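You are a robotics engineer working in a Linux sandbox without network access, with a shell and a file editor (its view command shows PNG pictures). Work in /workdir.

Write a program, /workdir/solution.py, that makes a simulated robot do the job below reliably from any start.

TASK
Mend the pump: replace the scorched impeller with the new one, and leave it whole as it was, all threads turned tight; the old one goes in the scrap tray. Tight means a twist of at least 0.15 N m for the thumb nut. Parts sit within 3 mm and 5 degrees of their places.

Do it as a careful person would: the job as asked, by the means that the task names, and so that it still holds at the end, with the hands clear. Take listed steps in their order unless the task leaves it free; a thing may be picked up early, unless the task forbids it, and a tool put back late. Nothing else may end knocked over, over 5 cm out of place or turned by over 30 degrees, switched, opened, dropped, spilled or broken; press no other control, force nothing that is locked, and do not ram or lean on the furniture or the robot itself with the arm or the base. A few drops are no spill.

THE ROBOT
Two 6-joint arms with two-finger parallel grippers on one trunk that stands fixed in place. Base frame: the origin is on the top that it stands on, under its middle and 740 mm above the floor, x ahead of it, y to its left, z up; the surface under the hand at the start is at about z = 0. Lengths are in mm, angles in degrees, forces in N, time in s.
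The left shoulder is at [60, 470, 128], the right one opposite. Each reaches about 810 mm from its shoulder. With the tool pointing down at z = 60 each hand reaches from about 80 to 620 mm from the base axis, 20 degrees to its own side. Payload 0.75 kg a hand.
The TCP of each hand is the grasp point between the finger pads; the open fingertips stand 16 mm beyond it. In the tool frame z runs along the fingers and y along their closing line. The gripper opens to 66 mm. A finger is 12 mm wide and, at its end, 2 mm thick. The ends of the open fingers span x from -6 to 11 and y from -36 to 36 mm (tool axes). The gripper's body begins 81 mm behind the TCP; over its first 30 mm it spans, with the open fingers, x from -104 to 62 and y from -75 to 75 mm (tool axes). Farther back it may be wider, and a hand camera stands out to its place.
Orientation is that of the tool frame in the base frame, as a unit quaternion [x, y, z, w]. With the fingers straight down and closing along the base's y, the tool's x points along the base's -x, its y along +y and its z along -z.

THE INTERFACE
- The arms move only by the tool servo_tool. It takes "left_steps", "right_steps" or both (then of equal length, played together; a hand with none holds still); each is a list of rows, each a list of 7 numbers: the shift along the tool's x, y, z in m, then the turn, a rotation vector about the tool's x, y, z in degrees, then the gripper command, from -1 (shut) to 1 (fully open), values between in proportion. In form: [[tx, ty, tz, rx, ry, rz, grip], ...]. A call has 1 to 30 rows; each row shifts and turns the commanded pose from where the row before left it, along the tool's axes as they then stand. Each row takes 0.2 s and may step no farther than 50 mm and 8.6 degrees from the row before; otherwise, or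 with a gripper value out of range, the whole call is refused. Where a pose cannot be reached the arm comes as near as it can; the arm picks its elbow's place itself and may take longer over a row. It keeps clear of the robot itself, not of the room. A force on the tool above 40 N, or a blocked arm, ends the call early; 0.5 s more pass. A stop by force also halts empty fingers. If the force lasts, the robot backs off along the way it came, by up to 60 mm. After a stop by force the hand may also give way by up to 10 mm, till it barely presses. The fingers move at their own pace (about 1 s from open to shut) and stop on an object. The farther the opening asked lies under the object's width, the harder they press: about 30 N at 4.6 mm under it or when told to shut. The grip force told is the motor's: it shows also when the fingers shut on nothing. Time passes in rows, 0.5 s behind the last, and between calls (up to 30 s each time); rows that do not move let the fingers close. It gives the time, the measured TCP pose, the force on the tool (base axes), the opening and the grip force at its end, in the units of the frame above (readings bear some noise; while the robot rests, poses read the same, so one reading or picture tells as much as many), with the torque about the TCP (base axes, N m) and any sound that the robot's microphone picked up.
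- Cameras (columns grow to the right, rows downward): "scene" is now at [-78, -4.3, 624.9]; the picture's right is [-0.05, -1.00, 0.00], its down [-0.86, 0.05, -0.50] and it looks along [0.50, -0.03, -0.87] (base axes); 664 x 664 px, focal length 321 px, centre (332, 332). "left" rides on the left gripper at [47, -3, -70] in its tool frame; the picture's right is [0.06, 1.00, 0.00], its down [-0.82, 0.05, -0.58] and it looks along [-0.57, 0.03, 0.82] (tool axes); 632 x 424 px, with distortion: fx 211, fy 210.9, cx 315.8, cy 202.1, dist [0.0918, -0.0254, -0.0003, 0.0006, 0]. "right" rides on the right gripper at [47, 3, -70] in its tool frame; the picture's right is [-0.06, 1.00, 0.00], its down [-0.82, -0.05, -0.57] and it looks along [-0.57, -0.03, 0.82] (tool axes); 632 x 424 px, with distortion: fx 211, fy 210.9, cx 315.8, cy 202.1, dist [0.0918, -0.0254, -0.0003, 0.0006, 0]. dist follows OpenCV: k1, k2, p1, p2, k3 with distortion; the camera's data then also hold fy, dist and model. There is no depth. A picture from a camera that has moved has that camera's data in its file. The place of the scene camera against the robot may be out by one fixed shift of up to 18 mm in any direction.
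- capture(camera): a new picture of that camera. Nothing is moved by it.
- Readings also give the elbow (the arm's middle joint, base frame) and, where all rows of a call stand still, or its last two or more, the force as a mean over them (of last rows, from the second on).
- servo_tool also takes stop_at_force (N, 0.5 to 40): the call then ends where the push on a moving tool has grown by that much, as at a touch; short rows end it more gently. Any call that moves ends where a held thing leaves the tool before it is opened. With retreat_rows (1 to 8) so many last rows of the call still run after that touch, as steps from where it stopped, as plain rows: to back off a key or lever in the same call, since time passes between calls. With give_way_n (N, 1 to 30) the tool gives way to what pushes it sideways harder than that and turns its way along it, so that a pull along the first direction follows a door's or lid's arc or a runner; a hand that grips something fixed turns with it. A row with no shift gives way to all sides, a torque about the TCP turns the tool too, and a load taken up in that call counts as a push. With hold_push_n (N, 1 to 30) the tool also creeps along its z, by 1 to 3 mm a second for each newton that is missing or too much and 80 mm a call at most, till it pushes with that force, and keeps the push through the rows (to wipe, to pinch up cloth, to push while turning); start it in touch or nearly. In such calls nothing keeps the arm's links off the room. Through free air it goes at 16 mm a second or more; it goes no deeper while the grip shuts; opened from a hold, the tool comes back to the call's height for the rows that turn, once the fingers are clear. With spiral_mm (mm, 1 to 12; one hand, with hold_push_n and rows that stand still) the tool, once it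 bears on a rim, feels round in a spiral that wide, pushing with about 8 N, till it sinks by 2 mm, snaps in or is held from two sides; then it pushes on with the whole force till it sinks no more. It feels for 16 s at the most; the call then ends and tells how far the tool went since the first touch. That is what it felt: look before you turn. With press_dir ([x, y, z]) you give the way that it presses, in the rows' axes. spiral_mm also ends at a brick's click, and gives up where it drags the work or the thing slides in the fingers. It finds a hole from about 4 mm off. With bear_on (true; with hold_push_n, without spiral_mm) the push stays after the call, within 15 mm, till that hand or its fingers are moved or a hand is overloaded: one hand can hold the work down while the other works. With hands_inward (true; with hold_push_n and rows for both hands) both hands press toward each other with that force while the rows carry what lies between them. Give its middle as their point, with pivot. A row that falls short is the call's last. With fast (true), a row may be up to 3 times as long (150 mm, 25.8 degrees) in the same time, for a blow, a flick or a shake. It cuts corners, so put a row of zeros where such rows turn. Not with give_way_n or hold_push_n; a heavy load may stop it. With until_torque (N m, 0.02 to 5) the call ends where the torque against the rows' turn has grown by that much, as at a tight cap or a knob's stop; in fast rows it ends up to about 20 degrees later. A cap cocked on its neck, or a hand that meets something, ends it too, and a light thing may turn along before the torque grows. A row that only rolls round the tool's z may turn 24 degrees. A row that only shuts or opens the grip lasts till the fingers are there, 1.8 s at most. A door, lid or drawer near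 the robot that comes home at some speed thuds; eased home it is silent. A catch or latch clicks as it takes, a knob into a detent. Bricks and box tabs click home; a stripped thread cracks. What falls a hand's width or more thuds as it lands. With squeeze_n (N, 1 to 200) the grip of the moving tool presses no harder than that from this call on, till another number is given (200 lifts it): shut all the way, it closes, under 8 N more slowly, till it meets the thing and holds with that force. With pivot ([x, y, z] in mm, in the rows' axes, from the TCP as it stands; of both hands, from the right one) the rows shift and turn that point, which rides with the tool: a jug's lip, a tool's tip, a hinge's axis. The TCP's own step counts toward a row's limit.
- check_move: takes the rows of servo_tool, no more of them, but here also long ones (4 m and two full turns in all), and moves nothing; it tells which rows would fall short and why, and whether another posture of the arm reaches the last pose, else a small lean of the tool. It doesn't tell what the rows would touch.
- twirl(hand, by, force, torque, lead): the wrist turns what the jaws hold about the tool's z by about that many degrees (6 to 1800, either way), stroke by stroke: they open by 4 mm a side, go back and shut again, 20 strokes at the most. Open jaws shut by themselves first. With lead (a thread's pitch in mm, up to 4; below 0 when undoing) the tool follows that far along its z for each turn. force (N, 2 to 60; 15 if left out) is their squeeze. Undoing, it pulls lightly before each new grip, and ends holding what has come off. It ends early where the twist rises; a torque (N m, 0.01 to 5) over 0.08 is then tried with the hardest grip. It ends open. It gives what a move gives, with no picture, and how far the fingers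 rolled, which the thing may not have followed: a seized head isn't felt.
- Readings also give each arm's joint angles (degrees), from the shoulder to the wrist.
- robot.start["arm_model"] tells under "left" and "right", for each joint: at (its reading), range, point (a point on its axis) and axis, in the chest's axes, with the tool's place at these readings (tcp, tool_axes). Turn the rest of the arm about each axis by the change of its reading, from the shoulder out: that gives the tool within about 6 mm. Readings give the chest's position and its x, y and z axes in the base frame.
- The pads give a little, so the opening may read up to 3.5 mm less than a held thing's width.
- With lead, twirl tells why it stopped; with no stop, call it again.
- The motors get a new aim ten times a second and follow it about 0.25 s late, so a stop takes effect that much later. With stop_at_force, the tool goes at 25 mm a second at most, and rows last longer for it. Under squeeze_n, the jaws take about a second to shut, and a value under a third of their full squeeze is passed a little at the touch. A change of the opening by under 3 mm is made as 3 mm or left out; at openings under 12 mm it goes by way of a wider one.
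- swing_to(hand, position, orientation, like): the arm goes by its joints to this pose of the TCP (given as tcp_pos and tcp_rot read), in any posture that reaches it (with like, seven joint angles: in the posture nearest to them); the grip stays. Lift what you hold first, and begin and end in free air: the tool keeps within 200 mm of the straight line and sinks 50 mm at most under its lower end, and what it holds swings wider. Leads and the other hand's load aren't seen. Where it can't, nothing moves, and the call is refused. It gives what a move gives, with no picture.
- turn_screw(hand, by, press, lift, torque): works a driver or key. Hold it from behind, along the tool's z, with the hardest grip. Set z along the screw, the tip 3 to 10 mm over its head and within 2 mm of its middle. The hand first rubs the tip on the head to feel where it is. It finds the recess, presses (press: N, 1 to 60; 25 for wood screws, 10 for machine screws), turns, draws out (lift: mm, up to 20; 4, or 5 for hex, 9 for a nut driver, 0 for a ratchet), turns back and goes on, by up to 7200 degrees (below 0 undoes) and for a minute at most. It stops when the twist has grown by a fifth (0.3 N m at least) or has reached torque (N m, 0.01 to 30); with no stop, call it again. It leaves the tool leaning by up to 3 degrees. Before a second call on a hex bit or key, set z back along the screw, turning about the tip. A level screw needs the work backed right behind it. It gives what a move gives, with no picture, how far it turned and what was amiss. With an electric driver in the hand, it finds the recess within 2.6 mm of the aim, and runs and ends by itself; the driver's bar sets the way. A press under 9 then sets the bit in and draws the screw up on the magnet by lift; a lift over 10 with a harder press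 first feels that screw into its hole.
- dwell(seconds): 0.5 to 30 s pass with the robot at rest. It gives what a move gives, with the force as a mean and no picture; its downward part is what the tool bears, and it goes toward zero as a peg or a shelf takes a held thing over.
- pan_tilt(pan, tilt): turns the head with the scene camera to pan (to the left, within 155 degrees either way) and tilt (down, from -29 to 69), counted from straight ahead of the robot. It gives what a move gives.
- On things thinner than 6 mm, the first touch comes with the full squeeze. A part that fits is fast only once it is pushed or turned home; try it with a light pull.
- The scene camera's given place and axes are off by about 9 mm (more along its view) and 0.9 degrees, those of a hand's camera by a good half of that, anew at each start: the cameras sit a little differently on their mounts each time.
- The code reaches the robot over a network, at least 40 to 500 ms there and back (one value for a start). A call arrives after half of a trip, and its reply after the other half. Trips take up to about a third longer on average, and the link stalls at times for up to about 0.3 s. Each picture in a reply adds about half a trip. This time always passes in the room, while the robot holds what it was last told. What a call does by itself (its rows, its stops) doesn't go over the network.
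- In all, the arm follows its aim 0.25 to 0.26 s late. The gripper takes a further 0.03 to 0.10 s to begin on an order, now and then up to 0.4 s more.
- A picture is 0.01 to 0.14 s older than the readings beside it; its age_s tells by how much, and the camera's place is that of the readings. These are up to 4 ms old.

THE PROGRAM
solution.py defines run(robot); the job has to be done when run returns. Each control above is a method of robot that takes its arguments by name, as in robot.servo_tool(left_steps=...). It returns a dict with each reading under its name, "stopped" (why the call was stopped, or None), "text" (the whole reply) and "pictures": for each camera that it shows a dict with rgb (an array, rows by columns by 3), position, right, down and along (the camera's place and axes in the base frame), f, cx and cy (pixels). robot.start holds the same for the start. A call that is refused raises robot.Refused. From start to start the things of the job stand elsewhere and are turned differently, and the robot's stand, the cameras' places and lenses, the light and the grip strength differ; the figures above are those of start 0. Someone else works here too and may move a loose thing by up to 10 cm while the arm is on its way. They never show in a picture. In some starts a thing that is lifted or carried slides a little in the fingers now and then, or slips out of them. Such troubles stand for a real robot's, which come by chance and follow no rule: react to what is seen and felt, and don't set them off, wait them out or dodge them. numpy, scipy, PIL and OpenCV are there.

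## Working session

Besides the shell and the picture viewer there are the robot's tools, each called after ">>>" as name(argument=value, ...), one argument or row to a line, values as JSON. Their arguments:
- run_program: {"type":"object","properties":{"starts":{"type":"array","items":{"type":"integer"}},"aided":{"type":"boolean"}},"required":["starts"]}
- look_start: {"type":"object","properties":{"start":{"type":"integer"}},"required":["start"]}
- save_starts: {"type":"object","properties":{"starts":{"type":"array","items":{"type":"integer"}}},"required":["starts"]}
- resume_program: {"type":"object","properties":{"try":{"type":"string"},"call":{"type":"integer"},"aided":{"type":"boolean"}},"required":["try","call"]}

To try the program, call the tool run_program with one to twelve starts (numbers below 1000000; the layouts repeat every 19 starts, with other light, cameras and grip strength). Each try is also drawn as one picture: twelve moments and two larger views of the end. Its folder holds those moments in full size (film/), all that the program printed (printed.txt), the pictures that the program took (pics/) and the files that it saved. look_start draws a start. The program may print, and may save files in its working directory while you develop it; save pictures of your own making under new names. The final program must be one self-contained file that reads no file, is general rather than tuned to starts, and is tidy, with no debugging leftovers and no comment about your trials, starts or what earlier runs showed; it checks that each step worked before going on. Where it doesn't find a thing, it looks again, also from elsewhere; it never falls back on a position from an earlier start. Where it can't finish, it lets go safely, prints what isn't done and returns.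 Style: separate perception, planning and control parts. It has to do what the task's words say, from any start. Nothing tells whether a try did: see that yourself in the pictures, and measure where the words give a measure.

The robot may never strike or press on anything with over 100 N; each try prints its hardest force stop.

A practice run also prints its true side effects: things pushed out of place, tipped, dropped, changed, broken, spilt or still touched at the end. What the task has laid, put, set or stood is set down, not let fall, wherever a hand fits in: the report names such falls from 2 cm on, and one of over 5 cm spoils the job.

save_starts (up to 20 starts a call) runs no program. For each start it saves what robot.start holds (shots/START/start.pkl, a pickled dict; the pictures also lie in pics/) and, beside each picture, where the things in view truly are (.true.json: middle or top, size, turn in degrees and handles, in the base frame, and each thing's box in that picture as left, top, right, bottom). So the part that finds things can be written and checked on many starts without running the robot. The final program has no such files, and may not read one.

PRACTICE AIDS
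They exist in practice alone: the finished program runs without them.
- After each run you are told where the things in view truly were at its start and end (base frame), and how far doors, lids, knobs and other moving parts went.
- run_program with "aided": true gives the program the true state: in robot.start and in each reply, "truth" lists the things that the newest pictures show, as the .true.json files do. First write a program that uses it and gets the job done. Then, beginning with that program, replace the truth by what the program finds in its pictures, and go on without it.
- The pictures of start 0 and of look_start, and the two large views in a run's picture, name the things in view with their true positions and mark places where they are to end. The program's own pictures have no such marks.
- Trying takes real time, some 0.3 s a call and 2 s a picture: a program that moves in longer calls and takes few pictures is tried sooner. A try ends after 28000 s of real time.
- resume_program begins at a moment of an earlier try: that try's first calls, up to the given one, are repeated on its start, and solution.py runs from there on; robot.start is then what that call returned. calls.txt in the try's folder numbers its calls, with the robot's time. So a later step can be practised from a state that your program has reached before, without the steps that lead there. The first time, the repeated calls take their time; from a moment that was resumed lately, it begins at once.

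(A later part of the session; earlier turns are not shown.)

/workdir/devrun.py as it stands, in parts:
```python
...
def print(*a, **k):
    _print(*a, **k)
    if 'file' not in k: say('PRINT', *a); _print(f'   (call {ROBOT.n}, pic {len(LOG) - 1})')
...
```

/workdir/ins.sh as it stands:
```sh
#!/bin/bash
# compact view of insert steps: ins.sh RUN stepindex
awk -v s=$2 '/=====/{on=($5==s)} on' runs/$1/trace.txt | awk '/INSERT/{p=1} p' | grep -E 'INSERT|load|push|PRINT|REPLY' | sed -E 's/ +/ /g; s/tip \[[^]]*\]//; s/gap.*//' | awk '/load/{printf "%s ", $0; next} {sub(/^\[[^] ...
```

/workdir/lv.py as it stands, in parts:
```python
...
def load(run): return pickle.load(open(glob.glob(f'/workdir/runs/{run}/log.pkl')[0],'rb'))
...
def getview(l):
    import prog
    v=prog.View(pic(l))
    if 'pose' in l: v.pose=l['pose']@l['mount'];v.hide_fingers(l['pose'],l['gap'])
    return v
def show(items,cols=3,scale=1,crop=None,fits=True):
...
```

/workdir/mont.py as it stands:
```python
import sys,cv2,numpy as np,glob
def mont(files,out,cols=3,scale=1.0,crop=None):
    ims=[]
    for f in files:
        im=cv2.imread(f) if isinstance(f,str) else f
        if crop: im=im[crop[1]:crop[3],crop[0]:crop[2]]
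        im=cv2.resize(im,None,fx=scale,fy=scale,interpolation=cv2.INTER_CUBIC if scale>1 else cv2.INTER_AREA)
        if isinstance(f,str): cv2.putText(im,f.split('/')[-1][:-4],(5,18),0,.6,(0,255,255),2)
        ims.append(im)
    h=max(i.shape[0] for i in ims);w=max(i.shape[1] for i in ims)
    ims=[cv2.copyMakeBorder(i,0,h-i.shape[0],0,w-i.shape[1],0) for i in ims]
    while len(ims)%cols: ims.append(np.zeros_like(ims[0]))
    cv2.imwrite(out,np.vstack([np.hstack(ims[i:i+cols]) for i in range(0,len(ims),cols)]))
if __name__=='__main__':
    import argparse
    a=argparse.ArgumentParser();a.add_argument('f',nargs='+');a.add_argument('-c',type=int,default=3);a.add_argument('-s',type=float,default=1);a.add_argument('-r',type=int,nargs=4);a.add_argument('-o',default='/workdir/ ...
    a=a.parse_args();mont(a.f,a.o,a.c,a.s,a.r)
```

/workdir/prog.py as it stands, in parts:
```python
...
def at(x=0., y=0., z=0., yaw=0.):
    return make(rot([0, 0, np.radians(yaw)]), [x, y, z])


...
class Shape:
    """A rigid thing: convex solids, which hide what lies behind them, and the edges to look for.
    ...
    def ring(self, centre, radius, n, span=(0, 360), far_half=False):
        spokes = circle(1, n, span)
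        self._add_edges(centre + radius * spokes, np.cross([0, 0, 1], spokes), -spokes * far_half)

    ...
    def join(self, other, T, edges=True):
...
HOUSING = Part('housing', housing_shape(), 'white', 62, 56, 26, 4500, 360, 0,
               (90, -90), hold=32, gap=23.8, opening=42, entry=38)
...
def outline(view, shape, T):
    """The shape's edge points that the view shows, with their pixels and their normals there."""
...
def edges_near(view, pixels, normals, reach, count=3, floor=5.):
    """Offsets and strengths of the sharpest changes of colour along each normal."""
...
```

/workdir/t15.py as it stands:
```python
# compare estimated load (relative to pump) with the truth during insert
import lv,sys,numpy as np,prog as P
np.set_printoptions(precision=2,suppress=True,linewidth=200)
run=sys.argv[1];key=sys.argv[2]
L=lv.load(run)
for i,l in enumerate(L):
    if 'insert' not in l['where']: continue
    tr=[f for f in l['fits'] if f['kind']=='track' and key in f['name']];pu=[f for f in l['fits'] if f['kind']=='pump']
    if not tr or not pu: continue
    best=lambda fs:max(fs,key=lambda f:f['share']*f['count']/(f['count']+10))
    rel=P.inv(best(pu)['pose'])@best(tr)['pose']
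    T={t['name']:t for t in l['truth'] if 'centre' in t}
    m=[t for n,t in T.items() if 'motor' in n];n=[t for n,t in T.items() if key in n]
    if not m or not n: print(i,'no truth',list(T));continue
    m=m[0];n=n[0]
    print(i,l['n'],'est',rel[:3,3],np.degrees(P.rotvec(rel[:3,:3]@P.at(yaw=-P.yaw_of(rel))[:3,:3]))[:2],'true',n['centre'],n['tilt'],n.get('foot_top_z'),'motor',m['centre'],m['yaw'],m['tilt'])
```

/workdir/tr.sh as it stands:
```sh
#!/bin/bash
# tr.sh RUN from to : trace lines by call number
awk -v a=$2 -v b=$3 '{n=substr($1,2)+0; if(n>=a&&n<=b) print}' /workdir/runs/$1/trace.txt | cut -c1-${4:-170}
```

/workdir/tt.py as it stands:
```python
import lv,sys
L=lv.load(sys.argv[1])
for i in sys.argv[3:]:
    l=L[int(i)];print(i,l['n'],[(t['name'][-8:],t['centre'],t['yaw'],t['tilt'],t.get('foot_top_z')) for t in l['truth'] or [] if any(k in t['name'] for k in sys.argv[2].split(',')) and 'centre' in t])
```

```bash
cd /workdir; ./ins.sh 023_start46 7 | head -44 | cut -c1-170; python t15.py 023_start46 'housing' 2>/dev/null | tail -50 | head -36; ./ins.sh 023_start51 7 | head -44 | cut -c1-170
```

```text
 INSERT
[410 t689 p117] load [ 0.25 -1.19 143.88] tilt 0.5 [416 t694 p118] load [ -0.48 0.78 142.36] tilt 0.2 [418 t697 p119] load [ 1.19 0.96 131.83] tilt 0.7  push [-0.6 -0.48 
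[420 t698 p120] load [ 1.83 0.51 128.91] tilt 1.3  push [-0.91 -0.37 -3. ] [-0.17 -0.08 -0. ] l  F[ 2.5 -5.1 0.9] 
[422 t700 p121] load [ 0.71 0.03 125.75] tilt 1.4  push [-0.35 -0.05 -3. ] [-0.17 -0.11 -0. ] l  F[ 1.8 -5.8 -0.2] 
[424 t701 p122] load [ -0.37 -0.12 121.6 ] tilt 1.4  push [ 0.19 -0.26 -3. ] [-0.09 -0.18 -0. ] l  F[ 3.6 -5.3 0.5] 
[426 t702 p123] load [ 1.68 -1.48 119.95] tilt 1.4  push [-0.83 0.62 -3. ] [-0.11 -0.2 -0. ] l  F[ 3.3 -6.9 1.9] 
[428 t704 p124] load [ 1.5 -1.27 119.82] tilt 0.8  push [-0.75 -0.12 -3. ] [-0. -0.07 0.02] l  F[ 3.2 -6. 4.4] 
[430 t705 p125] load [ 1.1 -1.09 120.22] tilt 0.4  push [-0.7 0.31 -1.14] [-0. -0. 0.01] l  F[ 4.1 -7.7 4.7] 
[432 t706 p126] load [ 0.92 -0.88 120.64] tilt 0.5  push [-0.72 -0.38 -1.02] [ 0.01 -0. 0. ] l  F[ 3.3 -6.6 3.6] 
[434 t708 p127] load [ 0.79 -0.77 120.72] tilt 0.7  push [-0.71 0.06 -1.46] [ 0.06 -0. -0. ] l  F[ 5.6 -6.9 6.6] 
[436 t709 p128] load [ 0.56 -0.67 121.03] tilt 1.0  push [-0.4 0.01 -0.26] [0.1 0.03 0. ] l  F[ 4.7 -7.8 6.9] 
[438 t711 p129] load [ 0.46 -0.62 121.22] tilt 1.1  push [-0.59 -0.31 -0.14] [0.1 0.05 0.02] l  F[ 5.2 -8.2 6.3] 
[440 t712 p130] load [ 0.4 -0.55 121.19] tilt 1.2  push [-0.51 -0.47 -0.38] [0.14 0.08 0.01] l  F[ 5.6 -6.6 4.8] 
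[442 t714 p131] load [ 0.39 -0.52 121.35] tilt 1.3  push [-0.36 0.16 -0.98] [0.15 0.12 0.01] l  F[ 3.6 -0.4 0.5] 
[444 t715 p132] load [ -0.35 0.29 121.85] tilt 1.1  push [ 0.17 -0.15 -3. ] [0.05 0.12 0.07] l  F[ 3.8 -3.6 4.3] 
[446 t716 p133] load [ -0.34 0.27 122.16] tilt 1.0  push [ 0.78 -0.62 -1.18] [0.01 0.1 0.08] l  F[ 3. -3.4 5.3] 
[448 t718 p134] load [ 0.37 -0.48 121.53] tilt 0.6  push [-0.6 0.8 -0.78] [-0. 0. 0.] l  F[ 6.2 -6.4 9.3] 
[450 t719 p135] load [ 0.32 -0.65 120.65] tilt 0.8  push [0.05 0.34 0.82] [-0. 0.07 -0. ] l  F[ 5.6 -6.4 6.4] 
[452 t720 p136] load [ 0.14 -0.42 121. ] tilt 0.9  push [-0.08 0.39 -0.34] [-0. 0.13 -0. ] l  F[ 3.4 -2.6 2.1] 
[454 t722 p137] load [ 0.06 -0.44 121.02] tilt 1.0  push [-0.03 0.22 -3. ] [-0. 0.14 -0. ] l  F[ 4.7 -6.8 10.2] 
[456 t723 p138] load [ 0.16 -0.48 120.97] tilt 0.9  push [-0.3 0.23 1.18] [-0. 0.12 -0. ] l  F[ 5.1 -8.4 8.8] 
[458 t724 p139] load [ 0.17 -0.47 120.9 ] tilt 0.8  push [-0.29 -0.42 0.62] [-0. 0.1 -0. ] l  F[ 3.6 -2.9 5.4] 
[460 t726 p140] load [ 0.15 -0.47 120.97] tilt 0.5  push [-0.29 0.96 -0.74] [-0. 0. -0.] l  F[ 6.9 -8.9 7.4] 
[462 t727 p141] load [ 0.34 -0.49 120.69] tilt 0.4  push [ 0.19 -0.74 0.06] [-0. -0. -0.] l  F[ 6.7 -7.4 7.9] 
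[464 t729 p142] load [ 0.2 -0.48 120.8 ] tilt 0.4  push [ 0.31 -0.03 0.26] [-0. -0. -0.] l  F[ 3.6 -3.5 2.1] 
[466 t730 p143] load [ 0.23 -0.42 120.85] tilt 0.3  push [-0.12 0.21 -3. ] [-0. -0. -0.] l  F[ 4.6 -5.9 8.1] 
[468 t731 p144] load [ 0.18 -0.47 120.91] tilt 0.4  push [-0.35 0.58 0.34] [-0. -0. -0.] l  F[ 5.4 -8. 12. ] 
[470 t733 p145] load [ 0.23 -0.45 120.73] tilt 0.4  push [-0.3 -0.31 1.9 ] [-0. -0. -0.] l  F[ 5.9 -8.7 7.8] 
[472 t734 p146] load [ 0.11 -0.41 120.78] tilt 0.4  push [ 0.11 -0.51 0.22] [-0. -0. -0.] l  F[ 6.6 -8.6 8.4] 
[474 t736 p147] load [ 0.26 -0.42 120.69] tilt 0.5  push [ 0.11 -0.59 0.46] [-0. -0. -0.] l  F[ 4.8 -3.9 3.4] 
[476 t737 p148] load [ 0.09 -0.42 120.78] tilt 0.5  push [-0.04 0.21 -3. ] [-0. -0. -0.] l  F[ 4.6 -6.8 10.2] 
[478 t738 p149] load [ 0.18 -0.39 120.81] tilt 0.4  push [-0.41 0.19 1.18] [-0. -0. -0.] l  F[ 5.1 -6.1 6.9] 
[480 t740 p150] load [ 0.14 -0.38 120.72] tilt 0.5  push [-0.3 0.5 -0.14] [-0. -0. -0.] l  F[ 6.5 -7.7 9.9] 
[482 t741 p151] load [ 0.2 -0.42 120.81] tilt 0.4  push [ 0.18 -0.17 1.06] [-0. -0. -0.] l  F[ 5.9 -6.6 7.8] 
[484 t742 p152] load [ 0.14 -0.34 120.83] tilt 0.5  push [-0.02 0.29 0.22] [-0. -0. -0.] l  F[ 7. -6.3 6.6] 
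[486 t744 p153] load [ 0.2 -0.43 120.77] tilt 0.5  PRINT the housing sticks 35.8 mm over its seat; trying again
 INSERT
[489 t749 p154] load [ -3.45 1.9 141.45] tilt 0.9 [495 t755 p155] load [ -0.6 0.17 143.6 ] tilt 0.5 [497 t757 p156] load [ 0.26 0.35 127.83] tilt 0.7  push [-0.13 -0.18 -
[499 t759 p157] load [ 0.03 0.32 127.08] tilt 0.5  push [-0.01 -0.16 -3. ] [-0.01 -0. -0. ] l  F[ 1.4 -1.4 0.7] 
[501 t760 p158] load [ 0.09 0.33 123.6 ] tilt 0.6  push [-0.04 -0.16 -3. ] [-0.02 -0. -0. ] l  F[ 1.3 -1.2 0.7] 
[503 t762 p159] load [ 0.13 0.36 119.37] tilt 0.9  push [-0.07 -0.18 -3. ] [-0.09 -0. -0. ] l  F[ 0.4 -1.6 1.3] 
[505 t763 p160] load [ -0.35 0.23 113.96] tilt 0.4  push [ 0. 0. -3.] [-0. -0. -0.] l  F[ 0.6 -0.8 0.9] 
[507 t764 p161] load [ -0.55 0.37 110.12] tilt 0.5  push [ 0. 0. -3.] [-0.01 -0. -0. ] l  F[ 1.1 -1.2 -0.1] 
[509 t766 p162] load [ -0.7 0.35 107.95] tilt 0.5  push [ 0. 0. -3.] [-0. -0. -0.] l  F[0.5 0. 1.5] 
124 428 est [  1.5   -1.27 119.82] [0.25 0.72] true [270.0, 21.0, 150.0] 1 [120.0, 180.0] motor [279.0, 20.0, 67.0] -90.0 0
125 430 est [  1.1   -1.09 120.22] [-0.29  0.24] true [269.0, 21.0, 150.0] 2 [120.0, 181.0] motor [279.0, 20.0, 67.0] -90.0 0
126 432 est [  0.92  -0.88 120.64] [-0.53 -0.05] true [269.0, 21.0, 151.0] 2 [120.0, 181.0] motor [279.0, 20.0, 67.0] -90.0 0
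127 434 est [  0.79  -0.77 120.72] [-0.7  -0.25] true [269.0, 21.0, 151.0] 2 [120.0, 181.0] motor [279.0, 20.0, 67.0] -90.0 0
128 436 est [  0.56  -0.67 121.03] [-0.82 -0.61] true [269.0, 21.0, 151.0] 2 [120.0, 182.0] motor [279.0, 20.0, 67.0] -90.0 0
129 438 est [  0.46  -0.62 121.22] [-0.84 -0.66] true [269.0, 21.0, 151.0] 2 [120.0, 182.0] motor [279.0, 20.0, 67.0] -90.0 0
130 440 est [  0.4   -0.55 121.19] [-0.98 -0.78] true [269.0, 21.0, 151.0] 2 [119.0, 182.0] motor [279.0, 20.0, 67.0] -90.0 0
131 442 est [  0.39  -0.52 121.35] [-0.98 -0.91] true [269.0, 21.0, 151.0] 2 [119.0, 182.0] motor [279.0, 20.0, 67.0] -90.0 0
132 444 est [ -0.35   0.29 121.85] [-0.66 -0.89] true [268.0, 22.0, 151.0] 2 [120.0, 182.0] motor [279.0, 20.0, 67.0] -90.0 0
133 446 est [ -0.34   0.27 122.16] [-0.54 -0.84] true [268.0, 22.0, 152.0] 2 [121.0, 183.0] motor [278.0, 20.0, 67.0] -90.0 0
134 448 est [  0.37  -0.48 121.53] [-0.33 -0.51] true [268.0, 22.0, 151.0] 2 [120.0, 182.0] motor [278.0, 20.0, 67.0] -90.0 0
135 450 est [  0.32  -0.65 120.65] [ 0.36 -0.72] true [268.0, 21.0, 150.0] 2 [120.0, 181.0] motor [278.0, 20.0, 67.0] -90.0 0
136 452 est [  0.14  -0.42 121.  ] [ 0.15 -0.92] true [269.0, 21.0, 150.0] 2 [120.0, 181.0] motor [278.0, 20.0, 67.0] -90.0 0
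137 454 est [  0.06  -0.44 121.02] [ 0.19 -0.96] true [268.0, 21.0, 150.0] 2 [120.0, 181.0] motor [278.0, 20.0, 67.0] -90.0 0
138 456 est [  0.16  -0.48 120.97] [ 0.17 -0.89] true [268.0, 21.0, 150.0] 2 [120.0, 181.0] motor [278.0, 20.0, 67.0] -90.0 0
139 458 est [  0.17  -0.47 120.9 ] [ 0.17 -0.83] true [269.0, 21.0, 150.0] 2 [120.0, 181.0] motor [278.0, 20.0, 67.0] -90.0 0
140 460 est [  0.15  -0.47 120.97] [-0.   -0.51] true [269.0, 21.0, 150.0] 2 [120.0, 181.0] motor [278.0, 20.0, 67.0] -90.0 0
141 462 est [  0.34  -0.49 120.69] [ 0.14 -0.34] true [269.0, 21.0, 150.0] 2 [120.0, 180.0] motor [278.0, 20.0, 67.0] -90.0 0
142 464 est [  0.2   -0.48 120.8 ] [ 0.07 -0.37] true [269.0, 21.0, 150.0] 2 [120.0, 181.0] motor [278.0, 20.0, 67.0] -90.0 0
143 466 est [  0.23  -0.42 120.85] [ 0.11 -0.32] true [269.0, 21.0, 150.0] 2 [120.0, 180.0] motor [278.0, 20.0, 67.0] -90.0 0
144 468 est [  0.18  -0.47 120.91] [ 0.16 -0.34] true [269.0, 21.0, 150.0] 2 [120.0, 180.0] motor [278.0, 20.0, 67.0] -90.0 0
145 470 est [  0.23  -0.45 120.73] [ 0.14 -0.41] true [269.0, 21.0, 150.0] 2 [120.0, 180.0] motor [278.0, 20.0, 67.0] -90.0 0
146 472 est [  0.11  -0.41 120.78] [ 0.09 -0.44] true [269.0, 21.0, 150.0] 2 [120.0, 180.0] motor [278.0, 20.0, 67.0] -90.0 0
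147 474 est [  0.26  -0.42 120.69] [ 0.14 -0.45] true [269.0, 21.0, 150.0] 2 [120.0, 180.0] motor [278.0, 20.0, 67.0] -90.0 0
148 476 est [  0.09  -0.42 120.78] [ 0.15 -0.46] true [269.0, 21.0, 150.0] 2 [120.0, 180.0] motor [278.0, 20.0, 67.0] -90.0 0
149 478 est [  0.18  -0.39 120.81] [ 0.12 -0.37] true [269.0, 21.0, 150.0] 2 [120.0, 180.0] motor [278.0, 20.0, 67.0] -90.0 0
150 480 est [  0.14  -0.38 120.72] [ 0.18 -0.41] true [269.0, 21.0, 150.0] 2 [120.0, 180.0] motor [278.0, 20.0, 67.0] -90.0 0
151 482 est [  0.2   -0.42 120.81] [ 0.12 -0.43] true [269.0, 21.0, 150.0] 2 [120.0, 180.0] motor [278.0, 20.0, 67.0] -90.0 0
152 484 est [  0.14  -0.34 120.83] [ 0.13 -0.44] true [269.0, 21.0, 150.0] 2 [120.0, 180.0] motor [278.0, 20.0, 67.0] -90.0 0
153 486 est [  0.2   -0.43 120.77] [ 0.2  -0.46] true [269.0, 21.0, 150.0] 2 [120.0, 180.0] motor [278.0, 20.0, 67.0] -90.0 0
154 489 est [ -3.45   1.9  141.45] [-0.26 -0.82] true [267.0, 22.0, 170.0] 1 [141.0, 200.0] motor [278.0, 20.0, 67.0] -90.0 0
155 495 est [ -0.6    0.17 143.6 ] [-0.52 -0.04] true [270.0, 20.0, 173.0] 0 [145.0, 201.0] motor [278.0, 20.0, 67.0] -90.0 0
156 497 est [  0.26   0.35 127.83] [0.69 0.2 ] true [271.0, 20.0, 157.0] 1 [128.0, 186.0] motor [278.0, 20.0, 67.0] -90.0 0
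157 499 est [  0.03   0.32 127.08] [0.53 0.03] true [271.0, 20.0, 156.0] 1 [126.0, 185.0] motor [278.0, 20.0, 67.0] -90.0 0
158 501 est [  0.09   0.33 123.6 ] [0.56 0.17] true [271.0, 20.0, 152.0] 1 [123.0, 181.0] motor [278.0, 20.0, 67.0] -90.0 0
159 503 est [  0.13   0.36 119.37] [0.79 0.33] true [271.0, 20.0, 148.0] 1 [119.0, 177.0] motor [278.0, 20.0, 67.0] -90.0 0
 INSERT
[444 t670 p120] load [ 4.64 -3.19 140.25] tilt 2.4 [449 t674 p121] load [ 0.79 0.38 142.96] tilt 0.6 [451 t676 p122] load [ -1.82 0.41 132.66] tilt 0.6  push [ 0.91 -0.31
[453 t678 p123] load [ -1.13 -0.21 133.07] tilt 0.5  push [ 0.57 0.11 -3. ] [-0. -0. -0.] l  F[ 1.6 -3.8 0.6] 
[455 t679 p124] load [ -0.98 -0.16 131.68] tilt 0.5  push [ 0.49 0.09 -3. ] [-0. -0. -0.] l  F[ 2. -3.8 1.3] 
[457 t680 p125] load [ -1.19 0.51 127.33] tilt 0.6  push [ 0.6 -0.24 -3. ] [-0. -0. -0.] l  F[ 1.7 -5.1 0. ] 
[459 t681 p126] load [ -0.6 0.29 125.84] tilt 0.9  push [ 0.3 -0.18 -3. ] [ 0.06 -0.03 -0. ] l  F[ 2.4 -3.8 0.5] 
[461 t682 p127] load [ -0.13 0.17 124.09] tilt 0.9  push [ 0.07 -0.09 -3. ] [ 0.12 -0. -0. ] l  F[ 2.1 -5. 5.1] 
[463 t683 p128] load [ 0.2 0.42 122.28] tilt 1.0  push [-0.42 -0.91 -0.6 ] [ 0.13 -0. -0. ] l  F[ 2. -3.6 2.5] 
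[465 t684 p129] load [ 0.44 0.55 122.48] tilt 1.2  push [-0.22 -0.28 -3. ] [ 0.19 -0. -0. ] l  F[-0.4 0.1 -0.5] 
[467 t685 p130] load [ 0.71 1.07 122.31] tilt 0.6  push [-0.35 -0.54 -1. ] [ 0.03 -0. -0. ] l  F[ 0. -1.2 -0.8] 
[469 t686 p131] load [ 0.18 1.09 122.39] tilt 0.8  push [-0.08 -0.55 -1. ] [ 0.09 -0. -0. ] l  F[ 1.2 -1.2 2.5] 
[471 t688 p132] load [ 0.21 1.24 122.3 ] tilt 1.0  push [-0.1 -0.62 -1. ] [ 0.15 -0. -0. ] l  F[ 0.6 -0.3 3.6] 
[473 t689 p133] load [ 0.16 1.39 122.51] tilt 1.0  push [-0.1 -1. -1.2] [ 0.15 -0. -0. ] l  F[-1. 1. -0.7] 
[475 t690 p134] load [ -3.18 4.38 124.64] tilt 4.7  push [ 1.62 -2.17 -1. ] [ 1.17 0.35 -0. ] l  F[-1.2 3.9 -2.4] 
[477 t691 p135] load [ -2.8 2.22 124.52] tilt 4.3  push [ 1.41 -1.09 -1. ] [ 1. 0.44 -0. ] l  F[-1.9 3.9 -2.3] 
[479 t692 p136] load [ -1.33 0.75 124.72] tilt 3.0  push [ 0.67 -0.36 -1. ] [ 0.59 0.34 -0. ] l  F[-2.4 4.1 -1.9] 
[481 t693 p137] load [ -1. -1.13 123.6 ] tilt 2.3  push [ 0.49 0.57 -1. ] [ 0.43 0.23 -0. ] l  F[-2.9 4.5 -1.6] 
[483 t694 p138] load [ -1.3 -0.06 123.29] tilt 1.5  push [ 0.65 0.04 -1. ] [ 0.24 0.09 -0. ] l  F[-2.6 6.7 -1. ] 
[485 t696 p139] load [ -0.46 -0.49 123.77] tilt 1.5  push [ 0.23 0.93 -3. ] [ 0.23 0.11 -0. ] l  F[-1.8 3. 6. ] 
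[487 t697 p140] load [ 0.39 -0.9 122.91] tilt 2.0  push [-0.41 0.91 -0.24] [0.42 0.02 0.06] l  F[-3.1 5.4 0.9] 
[489 t698 p141] load [ 0.19 0.43 121.9 ] tilt 1.5  push [-0.09 -0.06 -3. ] [ 0.28 -0. 0.01] l  F[0.5 1.5 9.9] 
[491 t699 p142] load [ 0.06 0.43 121.48] tilt 1.8  push [-0.13 -0.99 1.32] [ 0.39 -0. 0.03] l  F[-3. 7.8 2.9] 
[493 t700 p143] load [ 0.46 0.43 121.6 ] tilt 1.5  push [-0.73 0.43 -1.48] [ 0.29 -0. -0. ] l  F[-2.5 6.5 4.4] 
[495 t701 p144] load [ 0.48 0.29 121.57] tilt 1.5  push [-0.85 0.07 -0.88] [ 0.28 -0. 0.03] l  F[-2.4 7.7 4. ] 
[497 t702 p145] load [ 0.91 0.19 121.53] tilt 1.2  push [-0.98 0.86 -1.04] [ 0.2 -0. -0. ] l  F[0. 2.7 8. ] 
[499 t704 p146] load [ 0.72 0.15 121.35] tilt 1.2  push [-0.97 -0.22 0.56] [ 0.2 -0. 0.11] l  F[-2.2 5.8 -1.6] 
[501 t705 p147] load [ -0.3 0.9 114.32] tilt 0.8  push [ 0. 0.84 -3. ] [-0. 0.08 -0. ] l  F[1. 0.7 1.7] 
[503 t706 p148] load [ -0.57 0.8 113.87] tilt 0.7  push [ 0. 0. -3.] [-0. 0.03 -0. ] l  F[ 0.1 -0.3 1.6] 
[505 t707 p149] load [ -0.32 0.8 111.21] tilt 1.0  push [ 0. 0. -3.] [-0. 0.12 -0. ] l  F[0.5 1.1 0.8] 
[507 t708 p150] load [ -0.48 0.99 107.05] tilt 1.2  push [ 0. 0. -3.] [-0.06 0.16 -0. ] l  F[0.8 0.3 2.2] 
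[509 t709 p151] load [ -0.76 1.05 104.83] tilt 1.2  push [ 0. 0. -3.] [-0.09 0.13 -0. ] l  F[1.3 0.2 1.5] 
[511 t710 p152] load [ -0.78 1.07 101. ] tilt 1.1  push [ 0. 0. -3.] [-0.14 0.04 -0. ] l  F[1.5 0.2 1.6] 
[513 t711 p153] load [-0.86 1.04 95.41] tilt 1.1  push [ 0. 0. -3.] [-0.16 -0. -0. ] l  F[ 3.1 -1.4 0.7] 
[515 t712 p154] load [-0.94 1.06 91.7 ] tilt 1.2  push [ 0.03 0. -3. ] [-0.21 -0. -0. ] l  F[ 1.9 -1.8 4.4] 
[517 t714 p155] load [-0.39 0.51 86.55] tilt 1.2  push [ 0. 0. -3.] [-0.21 -0. -0. ] l  F[2.6 0. 4.7] 
[519 t715 p156] load [-0.15 -0.38 84.88] tilt 0.6  push [ 0. 0. -3.] [ 0.01 -0. -0. ] l  F[0.1 0.1 9.2] 
[521 t716 p157] load [-0.18 -0.52 84.51] tilt 0.8 
```

```bash
cd /workdir; python lv.py 023_start46 119 124 150 157 -c 2 -s 2 -r 100 0 560 300; ./tr.sh 023_start46 410 432 | grep -E 'track|pump'; python tt.py 023_start46 housing,motor 118 119 120 121 122 123 124
```

```text
[410 t689 p117]     track housing 0.78 159 [ 0.02 -0.08 -0.03 -0.05 -0.04  0.01]
[410 t689 p117]     pump 40 0.66 76 [ 0.92  1.68 -0.3   0.22 -0.4  -0.44]
[416 t694 p118]     track housing 0.78 160 [ 0.03  0.02  0.03 -0.02 -0.04  0.03]
[416 t694 p118]     pump 0 0.79 78 [-0.29 -0.8   1.44 -0.05  0.06 -0.03]
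[418 t697 p119]     track housing 0.76 156 [0.   0.02 0.   0.03 0.04 0.  ]
[418 t697 p119]     pump 0 0.78 69 [ 0.15 -0.07  0.06 -0.33 -0.36  0.19]
[420 t698 p120]     track housing 0.76 155 [-0.05 -0.04 -0.05 -0.01  0.02 -0.05]
[420 t698 p120]     pump 0 0.82 72 [ 0.12 -0.32  0.58 -0.42 -0.54 -0.03]
[422 t700 p121]     track housing 0.78 159 [ 0.02  0.02  0.02  0.01 -0.    0.02]
[422 t700 p121]     pump 0 0.79 72 [-0.27 -0.07 -0.13 -0.03 -0.03  0.05]
[424 t701 p122]     track housing 0.79 160 [ 0.02 -0.01 -0.01 -0.01 -0.02  0.02]
[424 t701 p122]     pump 0 0.73 64 [ 0.15 -0.23  0.54 -0.18 -0.21  0.1 ]
[426 t702 p123]     track housing 0.78 158 [-0.02  0.03  0.03  0.    0.01 -0.01]
[426 t702 p123]     pump 0 0.74 73 [ 0.33  0.   -0.33 -0.26 -0.39 -0.04]
[428 t704 p124]     track housing 0.81 165 [-0.   -0.04 -0.03 -0.03  0.01 -0.  ]
[428 t704 p124]     pump 0 0.75 74 [-0.25  0.   -0.01  0.08  0.13  0.13]
[430 t705 p125]     track housing 0.77 156 [-0.04 -0.04 -0.08  0.02  0.04 -0.05]
[430 t705 p125]     pump 0 0.74 71 [-0.38 -0.05  0.09  0.1   0.2  -0.07]
[432 t706 p126]     track housing 0.82 167 [ 0.02  0.04  0.07 -0.    0.    0.03]
[432 t706 p126]     pump 0 0.74 70 [ 0.03 -0.21 -0.11  0.04  0.08 -0.04]
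118 416 [(' housing', [271.0, 20.0, 172.0], -90.0, 0, [143.0, 200.0]), ('mp motor', [279.0, 20.0, 67.0], -90.0, 0, [11.0, 123.0])]
119 418 [(' housing', [272.0, 21.0, 161.0], -90.0, 1, [132.0, 190.0]), ('mp motor', [279.0, 20.0, 67.0], -90.0, 0, [11.0, 123.0])]
120 420 [(' housing', [271.0, 21.0, 159.0], -90.0, 1, [130.0, 188.0]), ('mp motor', [279.0, 20.0, 67.0], -90.0, 0, [11.0, 123.0])]
121 422 [(' housing', [270.0, 21.0, 156.0], -90.0, 1, [127.0, 184.0]), ('mp motor', [279.0, 20.0, 67.0], -90.0, 0, [11.0, 123.0])]
122 424 [(' housing', [269.0, 21.0, 152.0], -90.0, 0, [123.0, 180.0]), ('mp motor', [279.0, 20.0, 67.0], -90.0, 0, [11.0, 123.0])]
123 426 [(' housing', [270.0, 20.0, 150.0], -90.0, 1, [121.0, 179.0]), ('mp motor', [279.0, 20.0, 67.0], -90.0, 0, [11.0, 123.0])]
124 428 [(' housing', [270.0, 21.0, 150.0], -90.0, 1, [120.0, 180.0]), ('mp motor', [279.0, 20.0, 67.0], -90.0, 0, [11.0, 123.0])]
```

View /workdir/v/a.png

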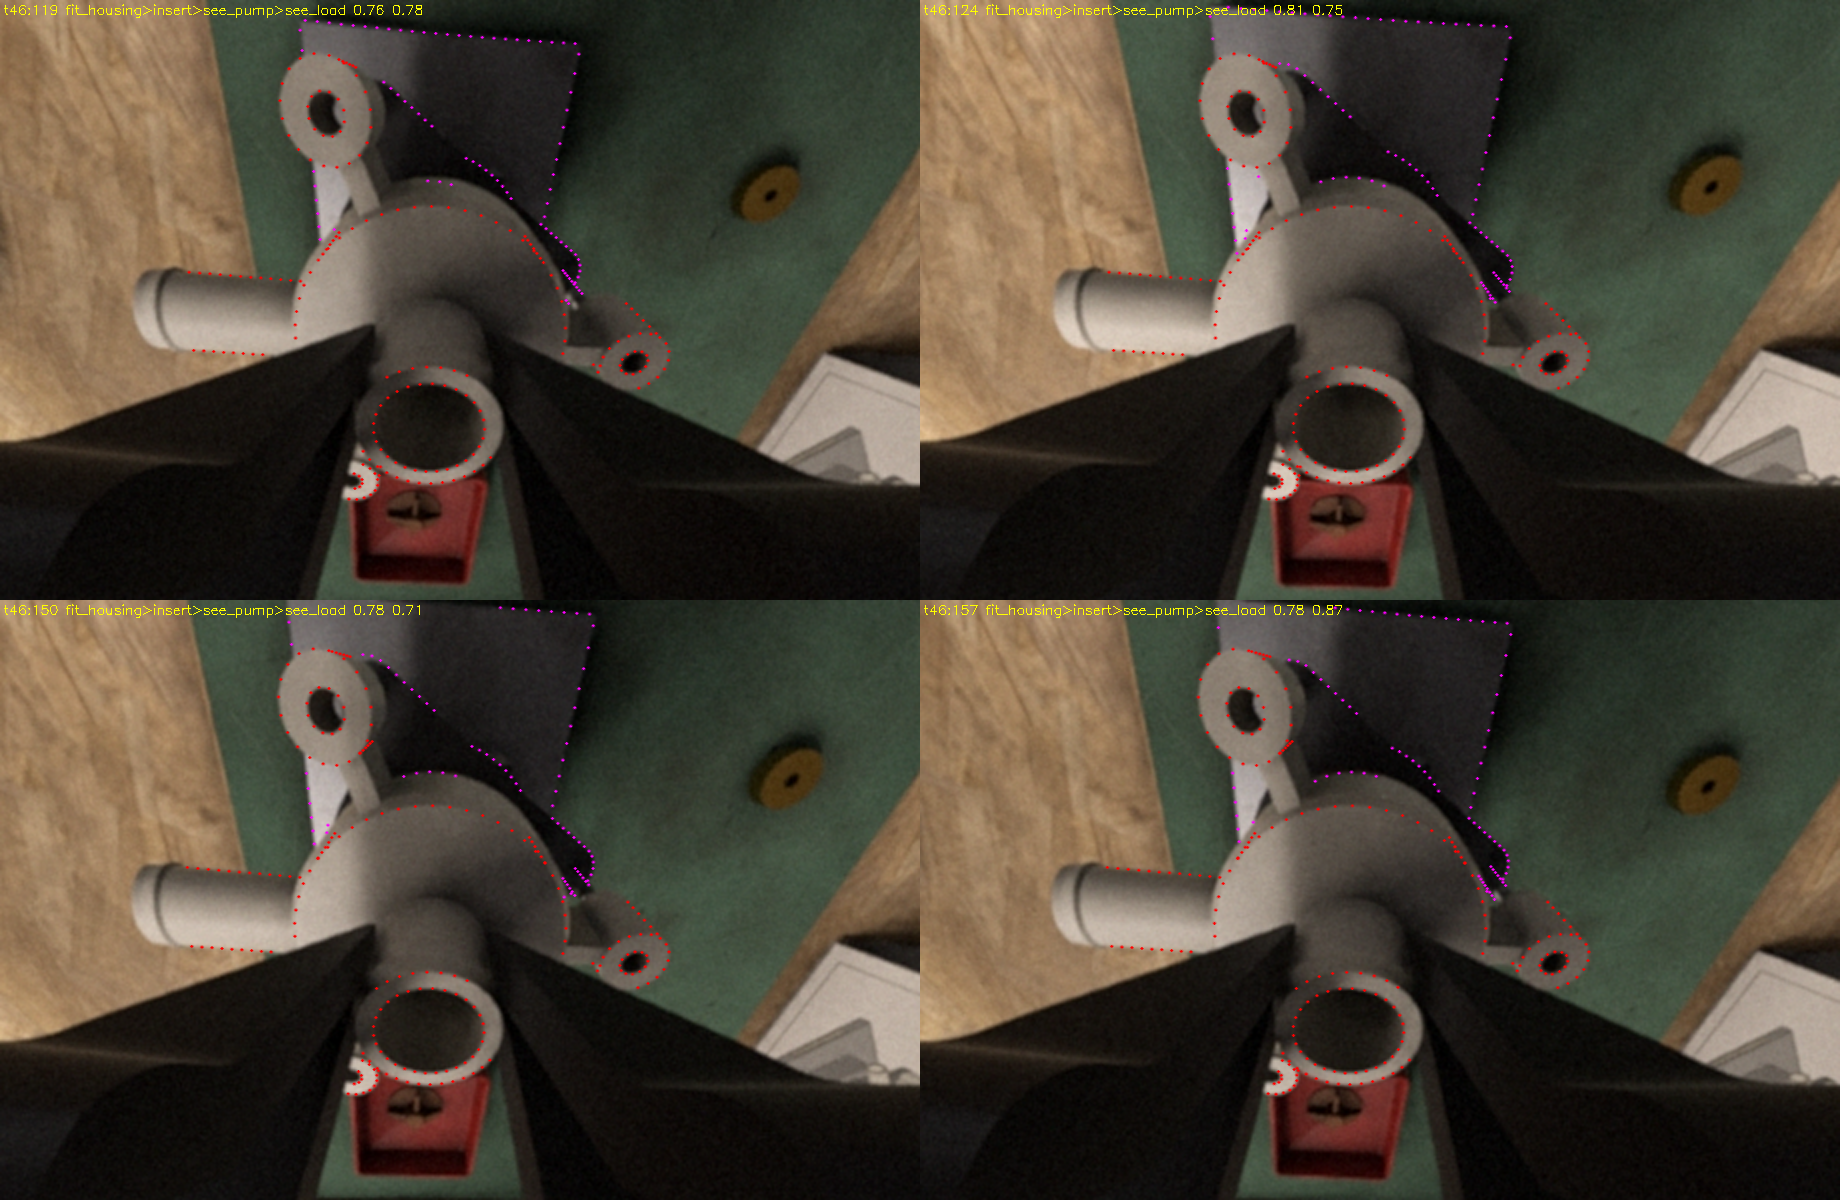

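```bash
cd /workdir; python - <<'E'
import lv,numpy as np,glob
from prog import *
np.set_printoptions(precision=2,suppress=True,linewidth=170)
S=[]
for run in ('023_start46','023_start44','023_start51','023_start53','023_start41'):
    L=lv.load(run);k=0
    for i,l in enumerate(L):
        for f in l['fits']:
            if f['name']=='housing' and f['share']>.7 and f['kind'] in('track','find') and 'pose' in l and ('insert' not in l['where']):
                v=lv.getview(l);v.pose=f['cam'];S.append((run,i,v,f['pose'],l['where'][-30:]))
                break
print(len(S),[(s[1],s[4]) for s in S[:12]])
for z in (0,1,2,3,4,5,6):
    row=[]
    for r in np.arange(30,38,.5):
        sh=Shape().join(HOUSING.shape,at(),edges=False);sh.ring([0,0,z],r,90)
        hit=n=0
        for run,i,v,T,_ in S:
            _,p,nn=outline(v,sh,T)
            if len(p): o,st=edges_near(v,p,nn,2);hit+=(abs(o).min(1)<.5).sum();n+=len(p)
        row.append(hit/max(n,1))
    print(z,np.array(row))
lv.show([(str(s[1]),lv.load(s[0])[s[1]]) for s in S[:6]],3,2,(150,0,480,300),False)
E
```

```text
40 [(69, 'ke_from_pump>draw_off>see_load'), (71, 'ousing>put_aside>park>see_load'), (72, 'g>put_aside>park>set_down>spot'), (111, 'fit_housing>fetch>pick_up>spot'), (112, 'g>fetch>pick_up>close_in>watch'), (113, 'g>fetch>pick_up>close_in>watch'), (114, 'g>fetch>pick_up>close_in>watch'), (115, 'g>fetch>pick_up>close_in>watch'), (116, 'housing>fetch>pick_up>see_load'), (174, 'housing>leave_on_pump>see_pump'), (68, 'ke_from_pump>draw_off>see_load'), (70, 'ousing>put_aside>park>see_load')]
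0 [0.   0.   0.14 0.07 0.04 0.64 0.19 0.11 0.12 0.11 0.11 0.09 0.1  0.08 0.06 0.07]
1 [0.   0.   0.15 0.08 0.04 0.61 0.21 0.11 0.12 0.12 0.11 0.09 0.11 0.08 0.05 0.07]
2 [0.   0.   0.16 0.09 0.05 0.5  0.28 0.11 0.11 0.11 0.11 0.1  0.1  0.08 0.06 0.06]
3 [0.   0.   0.18 0.1  0.04 0.39 0.39 0.12 0.11 0.11 0.11 0.1  0.08 0.08 0.07 0.06]
4 [0.   0.   0.19 0.1  0.05 0.31 0.49 0.11 0.11 0.11 0.11 0.1  0.07 0.08 0.06 0.05]
5 [0.   0.   0.19 0.12 0.05 0.27 0.52 0.13 0.11 0.11 0.11 0.11 0.07 0.08 0.05 0.06]
6 [0.   0.   0.21 0.13 0.05 0.25 0.51 0.16 0.11 0.1  0.11 0.1  0.07 0.07 0.06 0.07]
```

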